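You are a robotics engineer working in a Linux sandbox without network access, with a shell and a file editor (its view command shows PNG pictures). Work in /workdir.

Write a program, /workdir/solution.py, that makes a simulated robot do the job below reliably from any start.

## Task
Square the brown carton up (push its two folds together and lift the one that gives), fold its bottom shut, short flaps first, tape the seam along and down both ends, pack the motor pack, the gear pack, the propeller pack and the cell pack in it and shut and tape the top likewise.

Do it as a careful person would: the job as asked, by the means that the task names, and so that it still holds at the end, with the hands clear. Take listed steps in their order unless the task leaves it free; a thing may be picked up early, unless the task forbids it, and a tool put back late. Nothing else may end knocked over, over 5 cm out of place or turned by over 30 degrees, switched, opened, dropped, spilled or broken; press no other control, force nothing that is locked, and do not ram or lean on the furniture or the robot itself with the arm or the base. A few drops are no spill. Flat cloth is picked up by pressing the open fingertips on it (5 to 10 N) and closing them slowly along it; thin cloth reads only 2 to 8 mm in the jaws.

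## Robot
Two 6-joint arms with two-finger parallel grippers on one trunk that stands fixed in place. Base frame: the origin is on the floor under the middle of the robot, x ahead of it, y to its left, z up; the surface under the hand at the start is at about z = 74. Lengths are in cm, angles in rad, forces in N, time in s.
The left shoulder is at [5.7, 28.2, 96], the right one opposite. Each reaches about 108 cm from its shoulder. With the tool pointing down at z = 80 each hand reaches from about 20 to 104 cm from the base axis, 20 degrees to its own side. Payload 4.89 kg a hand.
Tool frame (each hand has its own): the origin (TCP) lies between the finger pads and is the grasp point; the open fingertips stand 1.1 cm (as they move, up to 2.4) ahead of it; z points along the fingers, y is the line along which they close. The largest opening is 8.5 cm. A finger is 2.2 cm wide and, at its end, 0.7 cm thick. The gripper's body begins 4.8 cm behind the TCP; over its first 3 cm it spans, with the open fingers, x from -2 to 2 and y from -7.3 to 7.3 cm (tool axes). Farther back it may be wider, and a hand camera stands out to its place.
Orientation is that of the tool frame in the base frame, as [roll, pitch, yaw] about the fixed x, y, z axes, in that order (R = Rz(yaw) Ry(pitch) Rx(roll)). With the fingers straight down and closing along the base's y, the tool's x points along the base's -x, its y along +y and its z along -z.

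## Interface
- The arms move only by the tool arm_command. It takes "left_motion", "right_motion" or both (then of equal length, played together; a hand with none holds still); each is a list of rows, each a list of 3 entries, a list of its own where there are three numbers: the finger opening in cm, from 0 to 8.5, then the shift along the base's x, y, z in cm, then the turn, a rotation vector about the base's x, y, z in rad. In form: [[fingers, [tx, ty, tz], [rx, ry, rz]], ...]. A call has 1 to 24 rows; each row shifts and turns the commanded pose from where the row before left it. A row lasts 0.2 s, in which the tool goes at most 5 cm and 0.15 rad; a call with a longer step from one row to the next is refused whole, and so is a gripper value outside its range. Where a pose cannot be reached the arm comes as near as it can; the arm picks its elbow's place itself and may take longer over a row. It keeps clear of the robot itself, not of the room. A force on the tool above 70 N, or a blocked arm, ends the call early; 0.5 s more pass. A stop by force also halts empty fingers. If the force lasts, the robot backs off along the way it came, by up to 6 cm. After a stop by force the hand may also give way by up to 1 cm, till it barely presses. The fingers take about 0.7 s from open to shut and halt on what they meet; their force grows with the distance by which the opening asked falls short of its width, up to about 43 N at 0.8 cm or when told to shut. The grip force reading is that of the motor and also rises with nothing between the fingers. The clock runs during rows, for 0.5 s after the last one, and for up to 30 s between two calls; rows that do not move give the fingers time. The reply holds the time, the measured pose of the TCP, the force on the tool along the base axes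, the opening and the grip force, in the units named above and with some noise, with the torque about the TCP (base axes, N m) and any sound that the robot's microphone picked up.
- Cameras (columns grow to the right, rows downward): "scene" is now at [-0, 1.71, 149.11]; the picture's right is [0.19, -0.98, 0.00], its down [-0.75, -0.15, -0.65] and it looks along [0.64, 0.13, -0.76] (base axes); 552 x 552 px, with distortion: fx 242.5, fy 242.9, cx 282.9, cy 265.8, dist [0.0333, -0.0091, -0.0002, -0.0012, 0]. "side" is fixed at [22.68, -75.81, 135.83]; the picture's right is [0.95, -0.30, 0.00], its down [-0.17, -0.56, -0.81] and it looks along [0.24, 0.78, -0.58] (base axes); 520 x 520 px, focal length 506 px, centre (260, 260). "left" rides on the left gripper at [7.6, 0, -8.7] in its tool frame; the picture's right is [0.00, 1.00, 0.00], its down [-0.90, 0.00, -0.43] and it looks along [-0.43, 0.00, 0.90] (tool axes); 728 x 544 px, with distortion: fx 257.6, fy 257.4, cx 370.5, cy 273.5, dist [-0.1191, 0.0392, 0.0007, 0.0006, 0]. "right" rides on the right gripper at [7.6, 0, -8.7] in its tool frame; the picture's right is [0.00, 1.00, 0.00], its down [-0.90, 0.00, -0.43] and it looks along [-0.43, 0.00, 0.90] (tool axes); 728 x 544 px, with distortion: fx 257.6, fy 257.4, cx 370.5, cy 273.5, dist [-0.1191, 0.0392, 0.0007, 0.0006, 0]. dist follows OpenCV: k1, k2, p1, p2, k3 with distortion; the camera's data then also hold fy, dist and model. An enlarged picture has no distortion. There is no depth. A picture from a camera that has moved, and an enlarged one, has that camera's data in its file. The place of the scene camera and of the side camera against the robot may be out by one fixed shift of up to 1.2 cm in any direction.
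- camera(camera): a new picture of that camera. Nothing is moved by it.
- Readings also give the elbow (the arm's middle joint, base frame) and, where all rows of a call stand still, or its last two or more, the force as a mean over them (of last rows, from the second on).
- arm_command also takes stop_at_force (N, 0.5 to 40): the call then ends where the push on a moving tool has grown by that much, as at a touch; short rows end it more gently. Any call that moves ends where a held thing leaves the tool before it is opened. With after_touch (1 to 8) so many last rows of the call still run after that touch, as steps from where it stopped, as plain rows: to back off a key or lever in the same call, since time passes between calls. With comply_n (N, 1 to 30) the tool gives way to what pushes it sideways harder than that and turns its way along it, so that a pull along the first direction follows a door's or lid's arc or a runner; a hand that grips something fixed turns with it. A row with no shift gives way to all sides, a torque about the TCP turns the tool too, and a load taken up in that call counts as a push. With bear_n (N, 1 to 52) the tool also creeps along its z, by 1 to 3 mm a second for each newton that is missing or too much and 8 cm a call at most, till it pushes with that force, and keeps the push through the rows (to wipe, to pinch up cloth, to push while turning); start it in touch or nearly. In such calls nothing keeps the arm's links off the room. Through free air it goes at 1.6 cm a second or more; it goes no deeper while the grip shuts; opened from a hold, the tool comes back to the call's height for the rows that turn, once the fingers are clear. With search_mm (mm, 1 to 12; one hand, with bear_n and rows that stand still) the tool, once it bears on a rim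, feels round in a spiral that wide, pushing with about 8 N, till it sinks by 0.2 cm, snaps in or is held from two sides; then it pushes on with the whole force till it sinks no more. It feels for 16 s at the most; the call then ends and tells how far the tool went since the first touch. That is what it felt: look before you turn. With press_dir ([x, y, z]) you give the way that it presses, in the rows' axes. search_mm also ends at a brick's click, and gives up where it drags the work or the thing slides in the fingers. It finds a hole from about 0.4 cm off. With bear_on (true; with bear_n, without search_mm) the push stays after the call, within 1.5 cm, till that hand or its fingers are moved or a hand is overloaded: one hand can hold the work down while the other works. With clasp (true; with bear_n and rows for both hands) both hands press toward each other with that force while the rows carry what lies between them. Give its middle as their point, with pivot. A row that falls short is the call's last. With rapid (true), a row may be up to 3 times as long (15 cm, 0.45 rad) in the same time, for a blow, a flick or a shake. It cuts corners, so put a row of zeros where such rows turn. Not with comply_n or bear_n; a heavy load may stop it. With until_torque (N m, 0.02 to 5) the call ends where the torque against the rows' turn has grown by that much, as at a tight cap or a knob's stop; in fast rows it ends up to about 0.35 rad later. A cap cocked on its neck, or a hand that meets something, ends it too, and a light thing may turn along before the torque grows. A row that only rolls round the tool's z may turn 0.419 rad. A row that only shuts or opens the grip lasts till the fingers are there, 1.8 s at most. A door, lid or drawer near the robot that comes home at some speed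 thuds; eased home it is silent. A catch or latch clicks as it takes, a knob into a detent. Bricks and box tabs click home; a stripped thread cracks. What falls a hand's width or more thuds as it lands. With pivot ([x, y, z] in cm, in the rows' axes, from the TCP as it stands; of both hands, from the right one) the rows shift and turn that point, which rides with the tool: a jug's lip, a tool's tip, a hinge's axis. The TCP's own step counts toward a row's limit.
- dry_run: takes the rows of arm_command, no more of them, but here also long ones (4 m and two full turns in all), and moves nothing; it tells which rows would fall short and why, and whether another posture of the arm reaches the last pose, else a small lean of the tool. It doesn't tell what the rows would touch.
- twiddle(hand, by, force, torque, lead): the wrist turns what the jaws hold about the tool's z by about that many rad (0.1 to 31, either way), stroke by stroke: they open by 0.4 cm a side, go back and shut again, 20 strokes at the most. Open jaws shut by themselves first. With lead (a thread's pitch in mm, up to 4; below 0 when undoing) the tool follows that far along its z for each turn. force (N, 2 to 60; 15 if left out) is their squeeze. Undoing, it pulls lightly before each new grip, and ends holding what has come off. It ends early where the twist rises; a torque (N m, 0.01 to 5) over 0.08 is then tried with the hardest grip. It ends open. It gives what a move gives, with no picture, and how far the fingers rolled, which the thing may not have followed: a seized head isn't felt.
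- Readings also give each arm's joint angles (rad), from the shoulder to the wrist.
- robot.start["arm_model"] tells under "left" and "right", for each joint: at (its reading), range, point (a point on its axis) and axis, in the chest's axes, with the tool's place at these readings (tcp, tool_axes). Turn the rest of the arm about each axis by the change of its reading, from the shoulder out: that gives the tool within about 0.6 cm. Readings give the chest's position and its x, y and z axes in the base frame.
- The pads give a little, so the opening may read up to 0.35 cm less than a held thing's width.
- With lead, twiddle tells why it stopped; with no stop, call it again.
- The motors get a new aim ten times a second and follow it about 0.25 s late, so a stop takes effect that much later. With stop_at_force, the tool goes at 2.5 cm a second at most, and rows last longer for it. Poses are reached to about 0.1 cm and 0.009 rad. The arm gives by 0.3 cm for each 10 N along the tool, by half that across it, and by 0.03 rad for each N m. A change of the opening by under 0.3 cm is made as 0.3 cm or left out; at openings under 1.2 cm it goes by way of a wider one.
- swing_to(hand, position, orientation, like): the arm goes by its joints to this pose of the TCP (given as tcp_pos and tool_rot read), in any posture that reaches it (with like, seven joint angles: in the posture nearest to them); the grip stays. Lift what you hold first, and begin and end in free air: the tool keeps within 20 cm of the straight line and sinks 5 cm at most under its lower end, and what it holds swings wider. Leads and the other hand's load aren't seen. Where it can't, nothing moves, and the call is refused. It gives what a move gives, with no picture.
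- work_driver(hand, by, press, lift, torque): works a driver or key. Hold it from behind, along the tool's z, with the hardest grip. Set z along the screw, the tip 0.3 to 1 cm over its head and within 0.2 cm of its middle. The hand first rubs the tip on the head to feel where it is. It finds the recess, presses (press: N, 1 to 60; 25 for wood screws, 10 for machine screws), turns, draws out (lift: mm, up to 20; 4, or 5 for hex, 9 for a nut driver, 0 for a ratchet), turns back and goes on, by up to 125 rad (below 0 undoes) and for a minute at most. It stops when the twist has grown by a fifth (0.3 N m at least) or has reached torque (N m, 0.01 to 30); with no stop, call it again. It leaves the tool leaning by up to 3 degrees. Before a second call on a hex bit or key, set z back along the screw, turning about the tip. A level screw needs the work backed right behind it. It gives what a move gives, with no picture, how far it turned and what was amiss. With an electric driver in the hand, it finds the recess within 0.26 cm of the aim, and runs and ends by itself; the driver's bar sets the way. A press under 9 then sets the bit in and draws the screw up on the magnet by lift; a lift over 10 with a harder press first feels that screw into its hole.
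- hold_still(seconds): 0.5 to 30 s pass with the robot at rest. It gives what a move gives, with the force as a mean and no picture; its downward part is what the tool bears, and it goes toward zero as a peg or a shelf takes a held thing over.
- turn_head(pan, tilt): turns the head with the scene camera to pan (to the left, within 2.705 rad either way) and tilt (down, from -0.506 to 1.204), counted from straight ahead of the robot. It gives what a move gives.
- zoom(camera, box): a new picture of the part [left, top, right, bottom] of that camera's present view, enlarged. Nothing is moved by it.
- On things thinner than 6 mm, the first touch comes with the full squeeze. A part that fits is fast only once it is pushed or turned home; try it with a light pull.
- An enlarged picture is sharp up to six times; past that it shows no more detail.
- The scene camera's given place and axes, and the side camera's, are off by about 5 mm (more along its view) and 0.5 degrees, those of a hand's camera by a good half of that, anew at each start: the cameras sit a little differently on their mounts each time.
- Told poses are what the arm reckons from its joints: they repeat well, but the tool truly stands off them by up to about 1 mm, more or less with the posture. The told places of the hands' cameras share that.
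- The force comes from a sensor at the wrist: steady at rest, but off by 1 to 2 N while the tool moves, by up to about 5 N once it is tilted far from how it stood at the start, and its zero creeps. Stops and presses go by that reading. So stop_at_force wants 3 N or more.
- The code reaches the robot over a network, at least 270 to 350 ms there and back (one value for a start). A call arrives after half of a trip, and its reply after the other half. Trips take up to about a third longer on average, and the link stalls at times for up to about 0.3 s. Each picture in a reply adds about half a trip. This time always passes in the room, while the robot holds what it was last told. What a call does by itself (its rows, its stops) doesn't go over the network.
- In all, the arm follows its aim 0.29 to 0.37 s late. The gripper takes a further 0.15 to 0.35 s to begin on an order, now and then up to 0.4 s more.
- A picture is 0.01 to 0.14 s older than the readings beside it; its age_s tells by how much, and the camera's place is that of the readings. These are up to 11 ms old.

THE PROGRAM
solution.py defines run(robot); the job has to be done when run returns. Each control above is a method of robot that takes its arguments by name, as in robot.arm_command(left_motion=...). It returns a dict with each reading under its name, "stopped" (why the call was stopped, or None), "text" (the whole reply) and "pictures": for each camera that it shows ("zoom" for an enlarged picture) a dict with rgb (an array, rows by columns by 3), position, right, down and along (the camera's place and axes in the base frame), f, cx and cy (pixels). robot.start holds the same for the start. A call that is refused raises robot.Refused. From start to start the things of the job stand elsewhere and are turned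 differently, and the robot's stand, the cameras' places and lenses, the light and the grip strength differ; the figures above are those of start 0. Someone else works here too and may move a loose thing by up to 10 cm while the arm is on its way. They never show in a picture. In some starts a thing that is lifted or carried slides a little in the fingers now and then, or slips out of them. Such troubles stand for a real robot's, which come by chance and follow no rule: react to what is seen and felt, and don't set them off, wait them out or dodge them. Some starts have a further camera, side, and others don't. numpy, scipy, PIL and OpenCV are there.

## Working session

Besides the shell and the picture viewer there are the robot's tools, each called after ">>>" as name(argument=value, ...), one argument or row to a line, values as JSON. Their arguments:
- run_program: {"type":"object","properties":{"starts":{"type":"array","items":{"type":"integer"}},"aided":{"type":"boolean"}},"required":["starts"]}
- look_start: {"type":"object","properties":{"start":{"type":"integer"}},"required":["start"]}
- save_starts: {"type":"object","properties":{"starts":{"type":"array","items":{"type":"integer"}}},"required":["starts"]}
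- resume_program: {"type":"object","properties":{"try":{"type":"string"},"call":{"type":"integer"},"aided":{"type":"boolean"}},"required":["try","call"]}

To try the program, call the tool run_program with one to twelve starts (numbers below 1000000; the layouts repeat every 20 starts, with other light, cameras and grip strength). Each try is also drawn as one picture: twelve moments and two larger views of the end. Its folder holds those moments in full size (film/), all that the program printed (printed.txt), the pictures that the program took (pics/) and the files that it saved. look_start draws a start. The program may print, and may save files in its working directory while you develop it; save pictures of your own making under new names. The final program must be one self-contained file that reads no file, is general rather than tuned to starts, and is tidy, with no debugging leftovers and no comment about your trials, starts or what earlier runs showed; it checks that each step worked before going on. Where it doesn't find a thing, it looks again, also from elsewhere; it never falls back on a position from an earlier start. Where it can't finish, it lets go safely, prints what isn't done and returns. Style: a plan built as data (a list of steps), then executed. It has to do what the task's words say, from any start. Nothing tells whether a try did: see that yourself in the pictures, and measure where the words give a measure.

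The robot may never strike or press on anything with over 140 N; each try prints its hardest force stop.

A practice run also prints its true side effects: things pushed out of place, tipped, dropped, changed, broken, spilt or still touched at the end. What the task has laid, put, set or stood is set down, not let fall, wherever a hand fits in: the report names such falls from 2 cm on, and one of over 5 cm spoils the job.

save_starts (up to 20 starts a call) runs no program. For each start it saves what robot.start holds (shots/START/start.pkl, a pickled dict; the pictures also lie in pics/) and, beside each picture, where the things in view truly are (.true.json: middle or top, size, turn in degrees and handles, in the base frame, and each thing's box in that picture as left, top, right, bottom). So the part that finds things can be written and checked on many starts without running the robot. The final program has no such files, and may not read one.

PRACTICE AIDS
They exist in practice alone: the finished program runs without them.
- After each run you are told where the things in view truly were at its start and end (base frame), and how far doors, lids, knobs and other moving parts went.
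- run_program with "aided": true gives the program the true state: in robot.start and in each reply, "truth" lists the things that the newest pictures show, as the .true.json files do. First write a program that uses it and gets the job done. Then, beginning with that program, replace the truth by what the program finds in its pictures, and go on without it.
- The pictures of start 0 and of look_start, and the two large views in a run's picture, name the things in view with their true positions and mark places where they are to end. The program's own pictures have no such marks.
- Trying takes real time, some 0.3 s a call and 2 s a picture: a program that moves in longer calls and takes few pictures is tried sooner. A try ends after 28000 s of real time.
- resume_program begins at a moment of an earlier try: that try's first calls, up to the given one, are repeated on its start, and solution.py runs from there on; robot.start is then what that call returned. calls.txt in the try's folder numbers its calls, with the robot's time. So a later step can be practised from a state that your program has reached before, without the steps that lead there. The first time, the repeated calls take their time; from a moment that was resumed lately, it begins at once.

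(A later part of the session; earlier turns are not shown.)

```bash
cd /workdir && cat src/c_ways.py src/e_plan.py
```

```text
# ------------------------------------------------------------------ the hands' ways
#
# The carton's frame lies on the table under its middle, with x along its long walls, toward
# the left hand. The left hand works on the +x and +y sides, the right hand on the other two.

END = {"left": 1, "right": -1}
HALF_LENGTH, HALF_WIDTH, BOARD, FLAP = 10.5, 7.5, 0.35, 7.5
SHORT_HINGE, LONG_HINGE = 4.2, 4.55
LYING, BOTTOM_UP, UPRIGHT = 7.85, 12.15, 4.73    # the height of the walls' middle
OPEN = 8.5


def between(start, end, share):
    """A level pose on the way from one to another."""
    a, b = spot_of(start), spot_of(end)
    b[2] = a[2] + (b[2] - a[2] + 180) % 360 - 180
    return place(*(a + (b - a) * share))


def sliding_legs(start, end, attitudes):
    """Both hands press on the flat carton and draw it over the table. Each has a bearing and a lean."""
    def both(*stations):
        return {hand: [touching(shift(*carried(pose, vec(8 * END[hand], 0, z))), (0, 0, 0), leaning(bearing, lean), 0, 1.1)
                       for pose, z in stations] for hand, bearing, lean in zip(HANDS, attitudes[::2], attitudes[1::2])}

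    return {"above": both((start, 9)), "near": both((start, 2.5)), "down": both((start, 2 * BOARD)),
            "slide": both(*((between(start, end, share), 2 * BOARD - 0.2) for share in np.linspace(0, 1, 7))),
            "leave": both((end, 9))}


def squaring_legs(flat, lean):
    """The left hand backs the fold that stays; a finger of the right one lifts the fold that gives."""
    def left(x, z, tilt=0):
        return touching(flat, (x, 0, z), leaning(0, tilt), 6, -1.1)

    def right(x, z, yaw=0):
        attitude = spin("z", -yaw) @ spin("x", lean + (15 - lean) * yaw / 180) @ leaning(180, 0)
        return touching(flat, (x, -0.4, z), attitude, 7.5, -1.1, -3.75)

    def staying_fold(angle):
        return 18.1 - 15 * min(1, 1 - cos(angle))

    def giving_fold(angle, stays_at):
        below = 0.1 + 0.9 * np.clip(angle / 45 - 1, 0, 1)
        x = stays_at - 21.2 - 0.5 * sin(angle) - 15 * cos(angle) + min(0, below * cos(angle) / sin(angle))
        return x, 15 * sin(angle) - below

    lift = {"left": [], "right": []}
    for angle, squeeze, tilt, yaw in ((6, 1.2, 0, 0), (10, 1.0, 0, 0), (15, 0.75, 0, 0), (20, 0.45, 0, 0),
                                      (30, 0.2, 0, 0), (45, 0, 0, 0), (55, 0, 5, 0), (60, 0, 10, 30),
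                                      (65, 0, 15, 60), (70, 0, 20, 90), (80, 0, 28, 90), (90, 0, 35, 90),
                                      (98, 0, 43, 90), (110, 0, 45, 90)):
        height = 0.25 + 2.2 * sin(tilt)
        slope = height * cos(angle) / sin(angle) if tilt else 0
        x, z = giving_fold(angle, staying_fold(angle))
        lift["left"].append(left(staying_fold(angle) - squeeze - slope, height, tilt))
        lift["right"].append(right(x + squeeze, z, yaw))
    low = 0.25 + 0.65 * sin(lean)
    return {"above": {"left": [left(19.3, 9)], "right": [right(-19.3, 9)]},
            "down": {"left": [left(19.3, 0.25)], "right": [right(-19.3, low)]},
            "squeeze": {"left": [left(16.8, 0.25)], "right": [right(-16.8, low)]},
            "lift": {hand: keys[:5] for hand, keys in lift.items()},
            "raise": {hand: keys[5:] for hand, keys in lift.items()},
            "make room": {"left": [left(6.1, 2.5, 45), left(13, 9, 40), left(23, 18, 15)]},
            "overbend": {"right": [right(*giving_fold(*at), 90) for at in ((118, 4.5), (126, 6), (134, 8), (136, 10.8))]},
            "ease": {"right": [right(*giving_fold(angle, 10.5), 90) for angle in np.linspace(132, 96, 10)]
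                     + [right(-11, 16, 90), right(-15, 22, 90)]}}


def clasp_key(hand, body, gap, lean, swing):
    """Two fingertips at an end wall of the carton, whose body frame lies in the walls' middle."""
    attitude = spin("x", swing) @ leaning(90 - 90 * END[hand], lean)
    return touching(body, (END[hand] * (HALF_LENGTH + gap), 0, 0), attitude, 6, -1.1)


def carry_bodies(start, end):
    """The body frames through which the carton is lifted, rolled about its length and set down."""
    roll = 90 * (end.turns - start.turns)

    def body(share):
        frame = spin("x", roll * share)
        lowest = carried(frame, start.outline())[:, 2].min()
        return between(start.pose, end.pose, share) @ shift(z=2.5 - lowest) @ frame

    return ([start.pose @ shift(z=start.height)] + [body(share) for share in np.linspace(0, 1, 10 if roll else 4)]
            + [end.pose @ shift(z=end.height + 0.1) @ spin("x", roll)])


def carry_legs(bodies, grips):
    """The grips are each hand's lean off its end wall, and its swing about the carton's length halfway."""
    roll = math.degrees(math.atan2(bodies[-1][2, 1], bodies[-1][2, 2]))

    def both(*stations):
        return {hand: [clasp_key(hand, body, gap, lean, swing - roll / 2) for body, gap in stations]
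                for hand, lean, swing in zip(HANDS, grips[::2], grips[1::2])}

    def off(leg):
        return {hand: [backed(keys[0], 7)] for hand, keys in leg.items()}

    return {"above": off(both((bodies[0], 4))), "beside": both((bodies[0], 4)), "near": both((bodies[0], 0.8)),
            "clasp": both((bodies[0], 0)), "carry": both(*((body, 0) for body in bodies[1:])),
            "let go": both((bodies[-1], 1.5)), "leave": off(both((bodies[-1], 4)))}


def short_flap_legs(carton, height):
    """Both hands fold the short flaps, pushing along one line so that the carton does not turn.

    The open left hand then rights itself, which puts a finger on each flap.
    """
    hinges = carton @ shift(z=height + SHORT_HINGE)

    def point(hand, angle, off, y=-2.0, radius=5.8):
        return END[hand] * (HALF_LENGTH - radius * sin(angle) + off * cos(angle)), y, radius * cos(angle) + off * sin(angle)

    def left(angle, y=-2.0, tilt=35, lean=0, press=0.0):
        off = 0.2 + 0.35 * abs(cos(angle + tilt)) + 1.1 * sin(lean) - press
        return touching(hinges, point("left", angle, off, y), spin("y", tilt) @ leaning(90, lean), OPEN, y=OPEN / 2 + 0.35)

    def right(angle, press=0.0):
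        off = 0.2 + 1.1 * abs(cos(angle + 35)) - press
        return touching(hinges, point("right", angle, off), leaning(195, 35), 0)

    angles = (0, 14, 28, 42, 56, 70, 84)
    return {"above": {"left": [raised(left(-18), 7)], "right": [raised(right(-18), 7)]},
            "down": {"left": [left(-18)], "right": [right(-18)]},
            "fold": {"left": [left(angle) for angle in angles] + [left(88)],
                     "right": [right(angle) for angle in angles] + [right(90, 0.4)]},
            "take over": {"left": [left(88, 0.5, 24, 4), left(88, 2.2, 10, 12), left(90, 2.2, 0, 12, 0.35)]},
            "leave": {"right": [backed(right(90), 4), raised(backed(right(90), 14), 4)]}}


def long_flap_legs(carton, height, right_lean=42, left_lean=42, yaw=-30):
    """A flap is led round by its edge, pressed toward its hinge, so that the carton does not slide.

    The left hand keeps the short flaps down till the first long one covers them, and ends with
    a finger on each long flap.
    """
    hinges = carton @ shift(z=height + LONG_HINGE)

    def key(hand, angle, radius, lean, x=0.0, off=0.2):
        along, opening, bearing, finger = (-9, 7, 90 + yaw, -3.8) if hand == "left" else (6, 4, -90, 0)
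        y = HALF_WIDTH - radius * sin(angle) + off * cos(angle)
        point = along, END[hand] * y, radius * cos(angle) + off * sin(angle)
        return touching(hinges, point, leaning(bearing, lean), opening, x, finger)

    def near(hand):
        return [key(hand, 0, 12, 25, off=3.5), key(hand, 0, 8.7, 25, off=1.1)]

    def by_edge(hand, lean):
        return [key(hand, angle, 7.71 - press, 25 + (lean - 25) * share) for angle, press, share in (
            (0, 0.35, 0), (6, 0.35, 0), (12, 0.35, 0), (20, 0.3, 0.1), (30, 0.25, 0.3), (40, 0.2, 0.6), (50, 0.1, 0.9))]

    def by_face(hand, lean, radius):
        keys = [key(hand, angle, at, lean, 1.1) for angle, at in ((58, 6.2), (72, 3.1 + radius / 2), (85, radius))]
        return keys + [key(hand, 90, radius, lean, 1.1, -0.2)]

    short_hold = touching(hinges, (0, 3, 11), leaning(90, 12), OPEN, 1.1)
    pressed = by_face("right", right_lean, 4.5)[-1]
    return {"first above": {"right": near("right")[:1]},
            "first": {"right": near("right")[1:] + by_edge("right", right_lean)},
            "make room": {"left": [short_hold, near("left")[0]]},
            "first down": {"right": by_face("right", right_lean, 4.5)},
            "second": {"left": near("left")[1:] + by_edge("left", left_lean) + by_face("left", left_lean, 5.6)},
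            "leave": {"right": [raised(pressed, 2), raised(backed(pressed, 8), 5)]}}


GUN_AXIS, ROLLER, ROLLER_RADIUS = 2.9, (23.55, -3.35), 1.2
GUN_BALLS = np.array([[-4.3, 0, GUN_AXIS, 1.9], [-1, 0, GUN_AXIS, 1.9], [19.5, -1, GUN_AXIS, 2.9], [23, -2.5, GUN_AXIS, 2.7]]
                     + [[*middle, 2.9] for middle in ring((13.05, 2.65, GUN_AXIS), 2.9, 6)])
TAPE_LEG = 5.8
WALL = HALF_LENGTH + BOARD / 2 + ROLLER_RADIUS


def gun_grasp(lean, back=0.0, side=0, turn=0):
    """The hand's pose in the gun's frame: on the handle, so far back from the roll, leaning away from it.

    The side is an angle about the handle. The hand's turn about itself is 0, or 180 for the camera toward the roll.
    """
    return (shift(5.3 - 1.8 * sin(lean) - back, 0, GUN_AXIS) @ spin("x", side) @ leaning(180, lean)
            @ spin("z", turn) @ shift(z=-0.6))


def standing_keys(gun, grasp, draw, turn):
    """The gun is stood up, so that it hangs from the fingers. Its nose stays just off the table meanwhile."""
    return [(gun @ shift(4.5 - draw * share, 0, 0.8 + 20.3 * sin(72 * share)) @ spin("z", turn * share)
             @ spin("y", 72 * share) @ shift(-4.5) @ grasp, 0.0) for share in np.linspace(0, 1, 9)]


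def taping_key(top, grasp, x, z, pitch):
    """The roller's axis at (x, z) of the carton's top frame, the handle so steeply ahead of it."""
    gun = top @ shift(x, 0, z) @ spin("y", pitch) @ spin("x", 90) @ shift(-ROLLER[0], -ROLLER[1], -GUN_AXIS)
    return gun @ grasp, 0.0


def seam_hold_key(top):
    """The left hand with a finger on each long flap, at the seam's far end."""
    return touching(top, (-9, 1.9, 0), leaning(60, 42), 7, 1.1, -3.8)


def lane_hold_key(top):
    """The left hand on the flap beside the tape's lane."""
    return touching(top, (-3, 6.2, 0), leaning(90, 40), 6, 1.1)


def taping_outline(top, grasp):
    """The taping in a few keys, for planning."""
    rolling = [(14, 4, 87), (13, -TAPE_LEG, 95), (WALL, 0.5, 95), (6, 1.2, 86)]
    ending = [(-3, 1.2, 70), (-10.9, 1.2, 45), (-WALL, -0.3, 35), (-WALL, -TAPE_LEG, 35),
              (-WALL - 2, -TAPE_LEG, 53), (-WALL - 3, 4, 55)]
    return [{"left": [hold(top)], "right": [taping_key(top, grasp, *at) for at in stations]}
            for hold, stations in ((seam_hold_key, rolling), (lane_hold_key, rolling[-1:] + ending))]


def top_of(carton, height):
    return carton @ shift(z=height + LONG_HINGE + BOARD / 2)


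def gun_laying_keys(rest, grasp):
    """The keys that bring the gun down right side up, by whichever side it is held.

    Held by its edge, it is let go aslant. Held from below, it turns in the fingers while its nose bears on the table.
    """
    x, y, z = grasp[:3, 2]
    if z > 0.2:
        pads, turn = carried(grasp, 0.6 * Z), 135 - math.degrees(math.asin(x))
        return [(rest @ about((24.4, 0, 0), spin("y", 55 - 55 * share)) @ about(pads, spin("y", turn * share)) @ grasp, 0.0)
                for share in np.linspace(0, 1, 7)]
    aslant = spin("x", -28 * np.sign(round(y, 1)))
    return [(rest @ shift(z=-carried(aslant, FALLEN_LOOKS[GUN].points)[:, 2].min()) @ aslant @ grasp, 0.0)]


def hand_for(name):
    return "right" if name == GUN else "left"


def spans(name, grasp):
    """A thing's size along the hand's x, between its fingers and along them."""
    return SIZES[name] @ abs(grasp[:3, :3])


def openings(name, grasp):
    """The fingers' opening round a thing, and the one that is asked for to hold it."""
    across = spans(name, grasp)[1]
    return (6.0, 0.0) if name == GUN else (min(OPEN, across + 1.6), across - 0.4)


def grasps_of(name, pose):
    """The hand's poses in a thing's frame for taking it by the side that is up."""
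    if name == GUN:
        side = 90 * round(math.degrees(math.atan2(-pose[2, 1], pose[2, 2])) / 90)
        return [gun_grasp(lean, back, side, turn) for lean in (15, 35, 52) for turn in (0, 180)
                for back in ((6.5,) if abs(side) == 180 else (0.5, 4))]
    grasps = []
    for turn in sorted(Rotation.create_group("O"), key=lambda turn: pose[2, :3] @ turn.apply(Z))[:4]:
        attitude = moved(shift(), 0, turn.as_rotvec())
        along, across, height = spans(name, attitude)
        if across < 7.6 and along > min(across, height):
            grasps.append(attitude @ shift(z=min(height - 1, 3) - height / 2 - finger_reach(across)))
    return grasps


def load_of(name, grasp):
    """Balls that cover a thing, in the frame of the hand that holds it."""
    balls = GUN_BALLS if name == GUN else np.array([[x, 0, 0, 2.4] for x in (-2, 2)])
    return np.column_stack([carried(np.linalg.inv(grasp), balls[:, :3]), balls[:, 3]])


def gun_bodies(gun):
    """Its roll, its nose and its handle."""
    roll = [(normal, normal * 5.3) for normal in ring((0, 0, 0), 1, 8)] + [(Z, Z * 5.8), (-Z, -Z * 0.2)]
    return [solid(gun @ shift(13.05, 2.65), roll), block(gun @ shift(21, -1.5), 8, 7, 5.6, 0.2),
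            block(gun @ shift(1), 14, 3, 4.5, 0.2)]


def pack_body(name, pose):
    length, width, height = SIZES[name]
    return block(pose, length, width, height / 2, height / 2)


def leaflet_body(leaflet):
    return solid(leaflet, [((-26.5, 0, 13.4), (0, 0, 0)), ((26.5, 0, 6), (20, 0, 0)), (Y, Y * 21), (-Y, -Y * 21),
                           (Z, Z * 26.5), (-X, (0, 0, 0))])


# ------------------------------------------------------------------ the plan

class Step:
    """After a failure these hands withdraw, and the plan goes on so many steps further back."""

    def __init__(self, what, action, *arguments, hands=HANDS, back=0, needed=True):
        self.what, self.action, self.arguments = what, action, arguments
        self.hands, self.back, self.needed = hands, back, needed


def closing(end, folds):
    return [Step(f"have the tape gun at hand for the {end}", Job.ready_gun),
            Step(f"fold the {end}'s short flaps", Job.fold_short_flaps, folds),
            Step(f"fold the {end}'s long flaps", Job.fold_long_flaps, back=1),
            Step(f"have the tape gun at hand while holding the {end}", Job.ready_gun, back=3),
            Step(f"see where the {end}'s seam lies", Job.see_seam, hands=["right"]),
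            Step(f"take the tape gun for the {end}", Job.take_gun, hands=["right"], back=2),
            Step(f"tape the {end}", Job.tape, hands=["right"], back=3),
            Step(f"put the tape gun back after the {end}", Job.put_gun_back, hands=["right"], needed=False),
            Step(f"check the {end}'s tape", Job.check_tape, back=5)]


def packing(name):
    return [Step(f"have the {name} at hand", Job.ready_pack, name, hands=["left"]),
            Step(f"pack the {name}", Job.pack, name, hands=["left"], back=1)]


PLAN = [
    Step("find the things", Job.survey),
    Step("choose where to work", Job.choose_places),
    Step("slide the tray aside if it is in the way", Job.slide_tray_aside),
    Step("make room round the flat carton", Job.make_room),
    Step("square the carton up", Job.square_up, back=1),
    Step("turn it bottom up", Job.carry, "turning", 1),
    Step("set it down to work on", Job.carry, "bottom", 0),
    *closing("bottom", 0),
    Step("take the carton to where it can be turned", Job.carry, "turning", 0),
    Step("lay it on its side", Job.carry, "turning", 1),
    Step("stand it upright", Job.carry, "turning", 1),
    Step("set it down to pack", Job.carry, "top", 0),
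    *(step for name in PACKS for step in packing(name)),
    *closing("top", 2),
    Step("slide the tray back if it was moved", Job.slide_tray_back, needed=False),
    Step("take the hands clear", Job.go_home),
]
TRIES = 5


def run(robot):
    job, number, failures, undone = Job(robot), 0, [0] * len(PLAN), []
    while number < len(PLAN):
        step = PLAN[number]
        try:
            step.action(job, *step.arguments)
            number += 1
        except (Failure, robot.Refused) as failure:
            print(f"Could not {step.what}: {failure}.")
            failures[number] += 1
            with suppress(Failure, robot.Refused):
                job.withdraw(step.hands)
            if failures[number] < TRIES:
                number -= step.back
                continue
            with suppress(Failure, robot.Refused):
                job.let_go()
            given_up = PLAN[number:] if step.needed else [step]
            undone += [step.what for step in given_up]
            number += len(given_up)
    print("Not done: " + "; ".join(undone) + "." if undone else "Done.")
```

```bash
cd /workdir && cat src/a_core.py
```

```text
"""Square up a flat carton, tape its bottom shut, pack it, and tape its top shut.

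Lengths are in cm and forces in N, in the robot's base frame. Angles are in degrees, those
of the joints in rad. A pose is a 4 x 4 matrix. A key is a hand's pose with its finger
opening. A leg gives keys to one hand or to both, which then pass them together.
"""
import math
from contextlib import suppress

import cv2
import numpy as np
from scipy.spatial.transform import Rotation

HANDS = ("left", "right")
X, Y, Z = np.eye(3)
TABLE = 74.0


class Failure(Exception):
    """A step did not work."""


# ------------------------------------------------------------------ geometry

def sin(degrees):
    return math.sin(math.radians(degrees))


def cos(degrees):
    return math.cos(math.radians(degrees))


def vec(*values):
    return np.array(values, float)


def unit(v):
    return v / np.linalg.norm(v, axis=-1, keepdims=True)


def dot(a, b):
    return (a * b).sum(-1)


def cross(a, b):
    return a[..., [1, 2, 0]] * b[..., [2, 0, 1]] - a[..., [2, 0, 1]] * b[..., [1, 2, 0]]


def shift(x=0.0, y=0.0, z=0.0):
    pose = np.eye(4)
    pose[:3, 3] = x, y, z
    return pose


def spin(axis, degrees):
    """The pose that is turned about "x", "y" or "z"."""
    i, j = {"x": (1, 2), "y": (2, 0), "z": (0, 1)}[axis]
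    pose = np.eye(4)
    pose[i, i] = pose[j, j] = cos(degrees)
    pose[j, i], pose[i, j] = sin(degrees), -sin(degrees)
    return pose


def place(x, y, yaw):
    """A level pose on the table."""
    return shift(x, y, TABLE) @ spin("z", yaw)


def yaw_of(pose):
    return math.degrees(math.atan2(pose[1, 0], pose[0, 0]))


def spot_of(pose):
    return vec(pose[0, 3], pose[1, 3], yaw_of(pose))


def carried(pose, points):
    return points @ pose[:3, :3].T + pose[:3, 3]


def difference(start, end):
    """The shift and the rotation vector that lead from one pose to another."""
    return end[:3, 3] - start[:3, 3], Rotation.from_matrix(end[:3, :3] @ start[:3, :3].T).as_rotvec()


def moved(pose, by, turn):
    result = shift(*(pose[:3, 3] + by))
    result[:3, :3] = Rotation.from_rotvec(turn).as_matrix() @ pose[:3, :3]
    return result


def apart(pose, other, radius):
    """How far points at that radius move between two poses."""
    by, turn = difference(pose, other)
    return np.linalg.norm(by) + radius * np.linalg.norm(turn)


def about(point, turn):
    """The same turn, about that point."""
    return shift(*point) @ turn @ shift(*-np.asarray(point))


def raised(key, height):
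    return shift(z=height) @ key[0], key[1]


def backed(key, distance):
    return key[0] @ shift(z=-distance), key[1]


def finger_reach(opening):
    """How far the fingertips stand ahead of the TCP."""
    return math.sqrt(5.7 ** 2 - (opening / 2 - 0.5) ** 2) - 3.28


def leaning(bearing, lean):
    """Fingers down, with the camera toward the bearing and the hand leaning that way."""
    return spin("z", bearing) @ spin("y", lean) @ spin("x", 180)


def touching(frame, point, attitude, opening, x=0.0, y=0.0):
    """The key that puts the spot (x, y) of the fingertips on a point given in the frame."""
    return frame @ shift(*point) @ attitude @ shift(-x, -y, -finger_reach(opening)), opening


# ------------------------------------------------------------------ the arms' model

SIDE = {"left": -1, "right": 1}
UPPER_ARM, FOREARM, OFFSET, WRIST, TOOL = 42.5, 39.2, 13.4, 10.0, 24.2
JOINT_LOW = vec(-2.9, -0.7, 0.25, -1.05, 0.3, -2.95)
JOINT_HIGH = vec(2.9, 1.9, 2.75, 4.6, 2.84, 2.95)


def shoulder(hand):
    return vec(6, -42 * SIDE[hand], 96)


def arm_plane(hand, pan):
    """The level direction in which the arm points, and the one to which its links stand off."""
    ahead = np.stack([np.cos(pan), np.sin(pan), 0 * pan], -1)
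    return ahead, SIDE[hand] * cross(Z, ahead)


def joints_for(hand, poses):
    """Joint angles for tool poses; the elbow's angle goes below zero out of reach."""
    side, x, z = SIDE[hand], poses[:, :3, 0], poses[:, :3, 2]
    wrist = poses[:, :3, 3] - TOOL * z - shoulder(hand)
    pan = np.arctan2(wrist[:, 1], wrist[:, 0])
    pan -= side * np.arcsin(np.minimum(1, OFFSET / np.hypot(wrist[:, 0], wrist[:, 1])))
    ahead, aside = arm_plane(hand, pan)
    link = unit(side * cross(z, aside))
    out, up = dot(wrist - WRIST * link, ahead), (wrist - WRIST * link)[:, 2]
    stretch = (out ** 2 + up ** 2 - UPPER_ARM ** 2 - FOREARM ** 2) / (2 * UPPER_ARM * FOREARM)
    elbow = np.arccos(np.clip(stretch, -1, 1)) - np.maximum(0, stretch - 1)
    lift = np.arctan2(out, up) - np.arctan2(FOREARM * np.sin(elbow), UPPER_ARM + FOREARM * np.cos(elbow))
    pitch = (lift + elbow + np.arctan2(link[:, 2], dot(link, ahead)) + 1.34) % (2 * np.pi) - 1.34
    roll = side * np.arctan2(dot(cross(-link, x), z), dot(-link, x))
    return np.stack([side * pan, lift, elbow, pitch, np.arccos(np.clip(dot(z, aside), -1, 1)), roll], -1)


def skeleton(hand, joints):
    """The tool poses at these joint angles, and the arm's links as (from, to, radius, balls)."""
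    side = SIDE[hand]
    pan, lift, elbow, pitch, bend, roll = joints.T[:, :, None]
    ahead, aside = arm_plane(hand, side * pan[:, 0])
    base = shoulder(hand) + 0 * ahead
    middle = base + UPPER_ARM * (ahead * np.sin(lift) + Z * np.cos(lift))
    end = middle + FOREARM * (ahead * np.sin(lift + elbow) + Z * np.cos(lift + elbow))
    link = ahead * np.cos(pitch - lift - elbow) + Z * np.sin(pitch - lift - elbow)
    wrist = end + OFFSET * aside + WRIST * link
    z = aside * np.cos(bend) + side * cross(aside, link) * np.sin(bend)
    x = -link * np.cos(roll) - side * cross(z, link) * np.sin(roll)
    poses = np.tile(np.eye(4), (len(joints), 1, 1))
    poses[:, :3] = np.stack([x, cross(z, x), z, wrist + TOOL * z], -1)
    links = [(base - 12 * Z, base + 2 * Z, 8.0, 3),
             (base + 14 * aside, middle + 14 * aside, 6.0, 8),
             (middle + 2 * aside, end + aside, 4.5, 8),
             (end - aside, end + OFFSET * aside, 4.5, 3),
             (wrist - 5 * link, wrist, 4.5, 2),
             (wrist + 4 * z, wrist + 15.5 * z, 4.2, 4)]
    return poses, links


UPPER_BALLS = 11
WRIST_BALLS = 19
SHYNESS = np.repeat([3.6, 1.2, 1.6, 1.0], [11, 8, 3, 2])    # how far the robot keeps its other parts off these balls
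HAND_BALLS = np.array([[8.3, 0, -9.8, 2.3], [-3.4, 0, -10, 2.3], [0, 5.2, -8.5, 1.8], [0, -5.2, -8.5, 1.8],
                       [0, 1.3, -4, 1.5], [0, -1.3, -4, 1.5], [0, 0.3, 0.3, 1.1], [0, -0.3, 0.3, 1.1]])
FINGER_SIGNS = vec(0, 0, 0, 0, 1, -1, 1, -1)
NO_LOAD = np.zeros((0, 4))


def balls_of(hand, joints, openings, load):
    """Centres and radii of balls that cover the arm, its hand and what the hand holds."""
    poses, links = skeleton(hand, joints)
    centres = [a[:, None] + (b - a)[:, None] * np.linspace(0, 1, n)[:, None] for a, b, _, n in links]
    radii = [np.full(n, radius) for _, _, radius, n in links]
    local = np.tile(np.vstack([HAND_BALLS, load])[:, :3], (len(joints), 1, 1))
    local[:, :len(HAND_BALLS), 1] += np.outer(openings / 2, FINGER_SIGNS)
    centres.append(local @ poses[:, :3, :3].transpose(0, 2, 1) + poses[:, None, :3, 3])
    return np.concatenate(centres, 1), np.concatenate(radii + [HAND_BALLS[:, 3], load[:, 3]])


def gaps(centres, radii, other_centres, other_radii):
    """For each moment, the least gap between two sets of balls."""
    square = (dot(centres, centres)[:, :, None] + dot(other_centres, other_centres)[:, None]
              - 2 * centres @ other_centres.transpose(0, 2, 1))
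    return (np.sqrt(np.abs(square)) - radii[:, None] - other_radii).min((1, 2))


# ------------------------------------------------------------------ room to move

def solid(frame, faces):
    """A convex body, from its faces (outward normal, a point on it) in a frame."""
    normals = unit(np.array([normal for normal, _ in faces], float)) @ frame[:3, :3].T
    return normals, dot(normals, carried(frame, np.array([point for _, point in faces], float)))


def block(frame, length, width, height, depth=100):
    return solid(frame, [(s * axis, s * axis * size / 2) for s in (1, -1) for axis, size in ((X, length), (Y, width))]
                 + [(Z, Z * height), (-Z, -Z * depth)])


def container(frame, length, width, height, point):
    """Its walls for a point that lies between them, else its whole bulk."""
    if distance_to([block(frame, length, width, 100)], point) > 0:
        return [block(frame, length, width, height)]
    return [solid(frame, [(-s * axis, s * axis * (size / 2 - 0.5)), (Z, Z * height)])
            for s in (1, -1) for axis, size in ((X, length), (Y, width))]


def distance_to(bodies, points):
    return np.min([(points @ normals.T - offsets).max(-1) for normals, offsets in bodies], 0)


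ROBOT_BODY = [block(shift(0, 0, 0), 34, 130, 80), block(shift(-4, 0, 0), 20, 16, 160)]


def clearance(joints, openings, loads, bodies, hands=HANDS):
    """For each kind of limit and each moment, the arms' room; a rad of a joint counts as 20 cm."""
    room, shy = [], {}
    for hand in HANDS:
        centres, radii = balls_of(hand, joints[hand], openings[hand], loads[hand])
        shy[hand] = centres, radii + np.pad(SHYNESS, (0, len(radii) - len(SHYNESS)))
        if hand in hands:
            lower, radii = centres[:, WRIST_BALLS:], radii[WRIST_BALLS:]
            room += [20 * np.minimum(joints[hand] - JOINT_LOW, JOINT_HIGH - joints[hand]).min(1),
                     gaps(lower, radii, centres[:, :UPPER_BALLS], shy[hand][1][:UPPER_BALLS]),
                     (distance_to(bodies + ROBOT_BODY, lower) - radii).min(1),
                     (lower[:, radii > 1.2, 2] - radii[radii > 1.2] - TABLE).min(1) + 1.5]
    room.append(gaps(*shy["left"], *shy["right"]))
    return np.array(room)


def moments(legs, keys):
    """Both hands' keys at each key of the legs; a hand without keys stays where it is."""
    keys, track = dict(keys), {hand: [] for hand in HANDS}
    for leg in legs:
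        for i in range(max(map(len, leg.values()))):
            keys.update({hand: way[min(i, len(way) - 1)] for hand, way in leg.items()})
            for hand in HANDS:
                track[hand].append(keys[hand])
    return track


def room_along(legs, keys, bodies, loads=None):
    """The room along legs that begin from the keys, as one number for each kind of limit."""
    track = moments(legs, keys)
    joints = {hand: joints_for(hand, np.array([pose for pose, _ in track[hand]])) for hand in HANDS}
    openings = {hand: np.array([opening for _, opening in track[hand]], float) for hand in HANDS}
    loads = {hand: (loads or {}).get(hand, NO_LOAD) for hand in HANDS}
    return clearance(joints, openings, loads, bodies, [hand for hand in HANDS if any(hand in leg for leg in legs)]).min(1)


def merit(room):
    """Scarce room weighs heavily, plenty of it hardly counts."""
    return -np.log(np.exp(-np.maximum(room, -50) / 1.5).sum() + 0.02) * 1.5


def search(room_of, usual, spread, rounds=8, batch=40):
    """Settings near the usual ones that leave the most room, and the least room they leave."""
    rng = np.random.default_rng(0)
    usual, spread = np.array(usual, float), np.array(spread, float)
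    tried, middle, width = [], usual, spread
    for _ in range(rounds):
        for settings in [middle, *(middle + width * rng.normal(size=(batch, len(usual))))]:
            settings = np.clip(settings, usual - 2 * spread, usual + 2 * spread)
            room = room_of(*settings)
            tried.append((merit(room) - 0.1 * (((settings - usual) / spread) ** 2).sum(), room.min(), settings))
        tried.sort(key=lambda entry: -entry[0])
        best = np.array([settings for _, _, settings in tried[:8]])
        middle, width = best.mean(0), best.std(0) * 1.2 + 0.04 * spread
    return tried[0][2], tried[0][1]


# ------------------------------------------------------------------ moving

class Arms:
    """Moves the hands through keys and keeps the newest readings."""

    def __init__(self, robot):
        self.robot, self.reading, self.sounds = robot, robot.start, []
        self.keys = {hand: (self.pose(hand), min(8.5, max(0.0, self.width(hand)))) for hand in HANDS}
        self.loads = {hand: NO_LOAD for hand in HANDS}

    def pose(self, hand):
        pose = shift(*self.reading[hand + "_tcp_pos"])
        pose[:3, :3] = Rotation.from_euler("xyz", self.reading[hand + "_tool_rot"]).as_matrix()
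        return pose

    def width(self, hand):
        return self.reading[hand + "_gripper_width"]

    def force(self, hand):
        return np.array(self.reading[hand + "_wrist_force"], float)

    def holds(self, hand):
        return len(self.loads[hand]) > 0

    def take(self, reading):
        self.reading = reading
        for line in reading["text"].splitlines():
            if line.startswith("heard:"):
                self.sounds += line[6:].replace(",", " ").split()

    def resume_from_reading(self, hands):
        for hand in hands:
            self.keys[hand] = self.pose(hand), self.keys[hand][1]

    def rows_for(self, leg, step, turn):
        """The leg cut into keys that lie at most a step and a turn apart."""
        rows, last = {hand: [] for hand in leg}, {hand: self.keys[hand] for hand in leg}
        for i in range(max(map(len, leg.values()))):
            goal = {hand: way[min(i, len(way) - 1)] for hand, way in leg.items()}
            ways = {hand: difference(last[hand][0], goal[hand][0]) for hand in leg}
            count = max(1, *(math.ceil(max(np.linalg.norm(by) / step, np.linalg.norm(twist) / turn) - 1e-6)
                             for by, twist in ways.values()))
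            for hand, (by, twist) in ways.items():
                rows[hand] += [(moved(last[hand][0], by * k / count, twist * k / count), goal[hand][1])
                               for k in range(1, count + 1)]
            last = goal
        return rows

    def follow(self, leg, step=3.0, turn=0.12, **options):
        """Plays a leg in straight lines. Tells whether it was stopped by a touch that was asked for."""
        rows = self.rows_for(leg, step, turn)
        done, total, repeated = 0, len(rows[next(iter(leg))]), []
        while done < total:
            motions = {}
            for hand in leg:
                motions[hand + "_motion"] = motion = []
                for key in rows[hand][done:done + 24]:
                    by, twist = difference(self.keys[hand][0], key[0])
                    by, twist = by / max(1, np.linalg.norm(by) / 4.99), twist / max(1, np.linalg.norm(twist) / 0.149)
                    motion.append([float(key[1]), by.tolist(), twist.tolist()])
                    self.keys[hand] = moved(self.keys[hand][0], by, twist), key[1]
            self.take(self.robot.arm_command(**motions, **options))
            stopped = self.reading["stopped"]
            if stopped:
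                self.resume_from_reading(HANDS)
            for hand in leg:
                if self.holds(hand) and self.width(hand) < self.keys[hand][1] + 0.15:
                    self.loads[hand] = NO_LOAD
                    raise Failure(f"what the {hand} hand held has slipped out")
            if not stopped:
                done += 24
            elif "left the tool" in stopped:
                row = done + int(stopped.split()[3]) - 1
                done = row + (repeated.count(row) > 1)
                repeated.append(row)
            elif "stop_at_force" in options:
                return True
            else:
                raise Failure("a move was " + stopped)
        for hand in leg:
            by, twist = difference(self.keys[hand][0], self.pose(hand))
            if np.linalg.norm(by) > 2.0 or np.linalg.norm(twist) > 0.15:
                self.resume_from_reading(leg)
                raise Failure(f"the {hand} hand fell short of its way")
        return False

    def grip(self, hand, opening):
        self.follow({hand: [(self.keys[hand][0], opening)]})

    def release(self, hand, opening):
        self.loads[hand] = NO_LOAD
        self.grip(hand, opening)

    def press(self, hand, force, unloaded):
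        """Lowers or lifts a hand till it bears down with about this force."""
        for _ in range(6):
            missing = force - (self.force(hand) - unloaded)[2]
            if abs(missing) < 1.2:
                return
            self.follow({hand: [raised(self.keys[hand], -np.clip(missing / 30, -0.3, 0.3))]})
        if missing > 0.65 * force:
            raise Failure(f"the {hand} hand found nothing to press on")

    def room_on(self, stops, openings, bodies, hands):
        """The joint angles along straight ways from stop to stop, and the room at each of them."""
        counts = [int(max(np.abs(stops[hand][i + 1] - stops[hand][i]).max() for hand in HANDS) / 0.06) + 1
                  for i in range(len(stops["left"]) - 1)]
        joints = {hand: np.vstack([np.linspace(a, b, n + 1)[1:] for a, b, n in zip(stops[hand], stops[hand][1:], counts)])
                  for hand in HANDS}
        openings = {hand: np.full(sum(counts), openings[hand]) for hand in HANDS}
        return joints, clearance(joints, openings, self.loads, bodies, hands).min(0)

    def travel(self, goals, bodies, step=4.5, turn=0.14):
        """Takes hands through free air to their goal keys, by a detour where one is needed."""
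        rng = np.random.default_rng(1)
        ends = {hand: joints_for(hand, np.array([self.keys[hand][0], goals.get(hand, self.keys[hand])[0]]))
                for hand in HANDS}
        openings = {hand: goals.get(hand, self.keys[hand])[1] for hand in HANDS}
        at_ends = clearance(ends, {hand: np.full(2, openings[hand]) for hand in HANDS}, self.loads, bodies, goals).min(0)
        best = None
        for attempt in range(600):
            stops = {hand: list(ends[hand]) for hand in HANDS}
            for share in () if attempt == 0 else (0.5,) if attempt < 120 else (0.2, 0.8):
                for hand in HANDS:
                    via = ends[hand][0] + (ends[hand][1] - ends[hand][0]) * (share + rng.uniform(-0.2, 0.2))
                    detour = rng.normal([0, -0.15, 0, 0, 0, 0], 0.2) * rng.uniform(0.2, 1 + attempt / 300)
                    stops[hand].insert(-1, via + detour * (hand in goals))
            joints, room = self.room_on(stops, openings, bodies, goals)
            gone = np.arange(len(room))
            wanted = np.minimum(3.0, np.minimum(at_ends[0] + 0.25 * gone, at_ends[1] + 0.25 * gone[::-1]) - 0.3)
            cost = len(room) + 40 * max(0, (wanted - room).max())
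            if (room > np.minimum(wanted, 0.7)).all() and (best is None or cost < best[0]):
                best = cost, joints, cost == len(room)
            if best and (attempt == 0 and best[2] or attempt in (119, 299)):
                break
        if best is None:
            raise Failure("no free way for the arms")
        self.follow({hand: [(pose, openings[hand]) for pose in skeleton(hand, best[1][hand])[0]] for hand in goals},
                    step, turn)
        self.resume_from_reading(goals)
```

```bash
cd /workdir && cat dev/tail.py dev/slip.py; grep -n "" runs/070_start20/printed.txt | sed -n 1,400p | cut -c1-220 | grep -n -A40 "#14 @" | head -90
```

```text
# ================= development tail
import os, pickle, base64, time, traceback, inspect
np.set_printoptions(precision=2, suppress=True, linewidth=200)
class Proxy:
    def __init__(s, robot, n):
        s.r, s.n, s.start, s.Refused, s.T, s.clock = robot, n, robot.start, robot.Refused, {}, robot.start.get('clock', 0)
    def __getattr__(s, name):
        f = getattr(s.r, name)
        def call(**kw):
            r = f(**kw); s.n += 1; s.clock = r.get('clock', s.clock)
            for t in r.get('truth') or []: s.T[t['name'].replace('brown carton ', '')] = dict(t, n=s.n)
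            if name == 'arm_command' and VERBOSE:
                fr = [x for x in inspect.stack()[1:4] if x.function not in ('follow', 'grip')][0]
                o = f'  {s.n} {s.clock:.0f}s {fr.function}:{fr.frame.f_locals.get("name", fr.lineno)} r{max(len(v) for k, v in kw.items() if k.endswith("motion"))}'
                for h in HANDS:
                    f3 = np.array(r[h + "_wrist_force"]) @ (JOB.carton.pose[:3, :3] if JOB.carton else np.eye(3))
                    o += f' {h[0].upper() if h + "_motion" in kw else h[0]}[{f3[0]:.1f} {f3[1]:.1f} {f3[2]:.1f}]' + (f'w{r[h + "_gripper_width"]:.2f}' if h + '_motion' in kw else '')
                if fr.function == 'move': o += ' ' + str(np.array(fr.frame.f_locals['stations'][-1], float))
                if r['stopped']: o += ' STOP ' + r['stopped'][11:60]
                o += ''.join(' ' + l for l in r['text'].splitlines() if l.startswith('heard'))
                if VERBOSE > 1 or r['stopped'] or 'heard' in o: print(o)
            return r
        return call
JOB = None; STEP = [0]
def fresh(): return {k: t for k, t in JOB.robot.T.items() if t['n'] > JOB.robot.n - 4}
def true_error(pose):
    T = fresh(); inv = np.linalg.inv(pose); o = ''
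    for k, nm in (('brown carton', 'F'), ('back wall', 'B'), ('left wall', 'L'), ('right wall', 'R')):
        if k in T: o += f" {nm}{carried(inv, np.array(T[k]['centre'], float))}"
    if 'brown carton' in T: o += f" dyaw {(T['brown carton']['yaw'] - yaw_of(pose) + 90) % 180 - 90:.1f}"
    return o + ' ' + ' '.join(sorted(''.join(w[0] for w in k.split()) + f"={t['now']:.0f}" for k, t in T.items() if 'now' in t and abs(t['now']) > 3))
def true_pose(c):
    T = fresh(); f = T.get('brown carton')
    if not f: return None
    y0 = yaw_of(c.pose); yaw = y0 + (f['yaw'] - y0 + 90) % 180 - 90
    if c.turns is None: return place(*f['centre'][:2], yaw) @ shift(-7.5)
    for a, b in (('left wall', 'right wall'), ('brown carton', 'back wall')):
        if a in T and b in T: return place(*(np.array(T[a]['centre'][:2]) + T[b]['centre'][:2]) / 2, yaw)
    return place(*f['centre'][:2], yaw) @ shift(-1.3 * (c.turns == 0), {1: -7.5, 3: 7.5}.get(c.turns, 0))
_init = View.__init__
def init(self, picture, balls=(), hulls=()):
    _init(self, picture, balls, hulls); self.raw = (dict(picture, rgb=cv2.imencode('.png', np.ascontiguousarray(picture['rgb']))[1]), balls, hulls)
View.__init__ = init
def dump(views, who, tp, a, k):
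    c = JOB.carton
    pickle.dump(dict(views=[(dict(v.raw[0], position=v.position), *v.raw[1:]) for v in views], who=who, true=tp, T=fresh(), carton=c and (c.pose, c.turns, c.folds), args=a, kw=k, step=STEP[0], keys=JOB.arms.keys), open(f'see{JOB.robot.n:03d}.pkl', 'wb'))
def brief(v): return '[' + ' '.join(f'{x:.1f}' for x in v) + ']'
_cfind = Carton.find
def cfind(self, views, *a):
    pose, fit = _cfind(self, views, *a); tp = true_pose(self)
    print(f'  {JOB.robot.n} carton {self.turns},{self.folds} moved {brief(spot_of(np.linalg.inv(self.pose) @ pose))} fit {fit:.2f}' + ('' if tp is None else f' err {brief(spot_of(np.linalg.inv(tp) @ pose))} ' + true_error(pose).split('dyaw')[-1].split(' ', 2)[-1]))
    dump(views, 'carton', tp, a, {})
    return (tp, 1.0) if CHEAT and tp is not None else (pose, fit)
Carton.find = cfind
def thing_error(name, pose):
    t = fresh().get('blue tape gun' if name == GUN else name)
    if not t: return ''
    c = carried(pose, vec(9.45, 1.7, 2.9) * (name == GUN)); m = 360 if name == GUN else 180
    return f" err {brief(c - t['centre'])} {(yaw_of(pose) - t['yaw'] + m / 2) % m - m / 2:.0f} tilt {np.degrees(np.arccos(min(1, pose[2, 2]))):.0f}/{t.get('tilt', 0)}"
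_find = Look.find
def find(self, views, *a, **k):
    pose, fit = _find(self, views, *a, **k); fr = inspect.stack()[1]; who = fr.function
    if who == '<genexpr>': return pose, fit
    name = next((k for L in (LOOKS, FALLEN_LOOKS) for k, l in L.items() if l is self), "") or fr.frame.f_locals.get("name", "")
    o = f'  {JOB.robot.n} {who} {name} {brief(spot_of(pose))} fit {fit:.2f}' + thing_error(name, pose)
    if who == 'calibrate': o = f'  calibrate {(np.linalg.inv(a[0]) @ pose)[:3, 3]} {fit:.2f}'
    elif who not in ('survey', 'search_for', 'ready_pack'): dump(views, who + ' ' + name, None, a, k)
    if who not in ('survey', 'ready_pack') or VERBOSE > 1 or fit < 0.25: print(o)
    return pose, fit
Look.find = find
_ff = Look.find_fallen
def find_fallen(self, views, *a):
    pose, fit = _ff(self, views, *a); name = next(k for k, l in FALLEN_LOOKS.items() if l is self)
    print(f'  {JOB.robot.n} fallen {name} views {len(views)} reach {a[1]} {brief(pose[:3, 3])} up {brief(pose[2, :3])} fit {fit:.2f}' + thing_error(name, pose)); dump(views, 'fallen ' + name, None, a, {})
    return pose, fit
Look.find_fallen = find_fallen
_gs = grasp_seen
def grasp_seen(view, tool, grasp):
    G, fit = _gs(view, tool, grasp); g = grasp @ np.linalg.inv(G); t = fresh().get('blue tape gun')
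    e = brief(carried(np.linalg.inv(tool @ np.linalg.inv(G)), np.array(t['centre'], float)) - (9.45, 1.7, 2.9)) if t else ''
    print(f'  {JOB.robot.n} grasp slide {carried(g, grasp[:3, 3])[0] - grasp[0, 3]:.1f} turn {np.degrees(np.arctan2(-g[2, 0], g[0, 0])):.1f} fit {fit:.2f} err {e}')
    return G, fit
_search = search
def search(room_of, *a, **k):
    s, m = _search(room_of, *a, **k)
    if m < 0.3 and inspect.stack()[1].function not in ('best_rest',) or inspect.stack()[1].function in ('room_at_best_places', 'drag'): print(f'  search {inspect.stack()[1].function} {s.round(0)} room {m:.1f} at {room_of(*s).argmin()}')
    return s, m
def snap(job, size=50, at=None):
    c = job.robot.camera(camera='scene')['pictures']['scene'] if not hasattr(job, 'cam') else job.cam
    job.cam = {k: c[k] for k in ('position', 'right', 'down', 'along', 'f', 'cx', 'cy')}
    d = (job.carton.pose[:3, 3] + Z * 12 if at is None else at) - np.array(c['position']); zc = d @ c['along']
    u, v, k = c['cx'] + c['f'] * (d @ c['right']) / zc, c['cy'] + c['f'] * (d @ c['down']) / zc, c['f'] * size / 2 / zc
    job.robot.zoom(camera='scene', box=[int(max(0, u - k)), int(max(0, v - k)), int(min(551, u + k)), int(min(551, v + k))])
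    print(f'  {job.robot.n} snap' + true_error(job.carton.pose))
_run, _Job = run, Job
class Stop(BaseException): pass
def wrap(number, step):
    action = step.action
    def act(job, *a):
        if number < FIRST and not STEP[0]: return
        if number >= LAST: raise Stop
        STEP[0] = number; print(f'#{number} {step.what} @{job.robot.n} {job.robot.clock:.0f}s')
        try: action(job, *a)
        except Failure:
            if job.carton and VERBOSE: snap(job)
            raise
        if number in SNAPS: snap(job)
        st = {k: v for k, v in job.__dict__.items() if k not in ('robot', 'arms', 'carton', 'cam')}
        st.update(keys=job.arms.keys, loads=job.arms.loads, carton=(job.carton.pose, job.carton.turns, job.carton.folds))
        open(f'state{number + 1}' + ('_%d' % job.robot.n if os.path.exists(f'state{number + 1}.txt') else '') + '.txt', 'w').write(f'{job.robot.n} ' + base64.b64encode(pickle.dumps(st)).decode())
    step.action = act
def run(robot):
    global JOB, Job
    JOB = job = _Job(Proxy(robot, CALL)); Job = lambda robot: job
    if STATE:
        st = pickle.loads(base64.b64decode(STATE)); job.arms.keys, job.arms.loads = st.pop('keys'), st.pop('loads')
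        c = st.pop('carton'); job.carton = Carton(c[0], c[1], c[2] or 0); job.__dict__.update(st)
        for d in (job.things, job.places):
            if 'gun' in d: d[GUN] = d.pop('gun')
    for number, step in enumerate(PLAN): wrap(number, step)
    try: _run(job.robot)
    except Stop: pass
    except Exception: print(traceback.format_exc()[-900:])
    print(f'END @{job.robot.n} {job.robot.clock:.0f}s')
    if QUIET: print(' ' * 1500)

# ---- practice slips: the fingers open in mid-move
import zlib
SLIP = dict(done=[], left=None, rng=None)
_getattr = Proxy.__getattr__
def slip_getattr(s, name):
    call = _getattr(s, name)
    if name != 'arm_command': return call
    def slipping(**kw):
        if SLIP['rng'] is None:
            SLIP['rng'] = np.random.default_rng(zlib.crc32(np.ascontiguousarray(s.start['pictures']['scene']['rgb'][::9, ::9]).tobytes()) + SEED if 'scene' in s.start.get('pictures', {}) else SEED)
        who = [x.function for x in inspect.stack()[1:4] if x.function not in ('follow', 'grip')][0]
        for stage, (hand, steps, span) in enumerate(STAGES):
            rows = kw.get(hand + '_motion')
            if rows and JOB.arms.holds(hand) and 'stop_at_force' not in kw and who in SLIP_IN and stage not in SLIP['done'] and STEP[0] in steps:
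                if SLIP['left'] is None: SLIP['left'] = int(SLIP['rng'].integers(*span))
                k = SLIP['left']; SLIP['left'] -= len(rows)
                if k < len(rows):
                    k = min(k, 21); SLIP['left'] = None; SLIP['done'].append(stage); w = min(8.5, JOB.arms.width(hand) + 1.0)
                    new = {m: [list(r) for r in v[:k + 3]] for m, v in kw.items() if m.endswith('motion')}
                    for r in new[hand + '_motion'][k:]: r[0] = w
                    call(**new); s.hold_still(seconds=1)
                    r = dict(call(**{hand + '_motion': [[rows[0][0], [0, 0, 0], [0, 0, 0]]]}))
                    r['stopped'] = f'stopped in row {k + 1} ({hand} hand): the held thing left the tool'
                    print(f'  {s.n} SLIP in {who} hand at {np.array(r[hand + "_tcp_pos"])}')
                    return r
        return call(**kw)
    return slipping
Proxy.__getattr__ = slip_getattr
SEED, SLIP_IN = 0, ('travel', 'take_gun', 'lay_gun_down', 'pack', 'move_gun')
STAGES = [('right', (12, 13, 14), (8, 85)), ('left', (21, 23), (2, 45)), ('left', (25, 27), (2, 45)), ('right', (33, 34, 35), (8, 85))]
```

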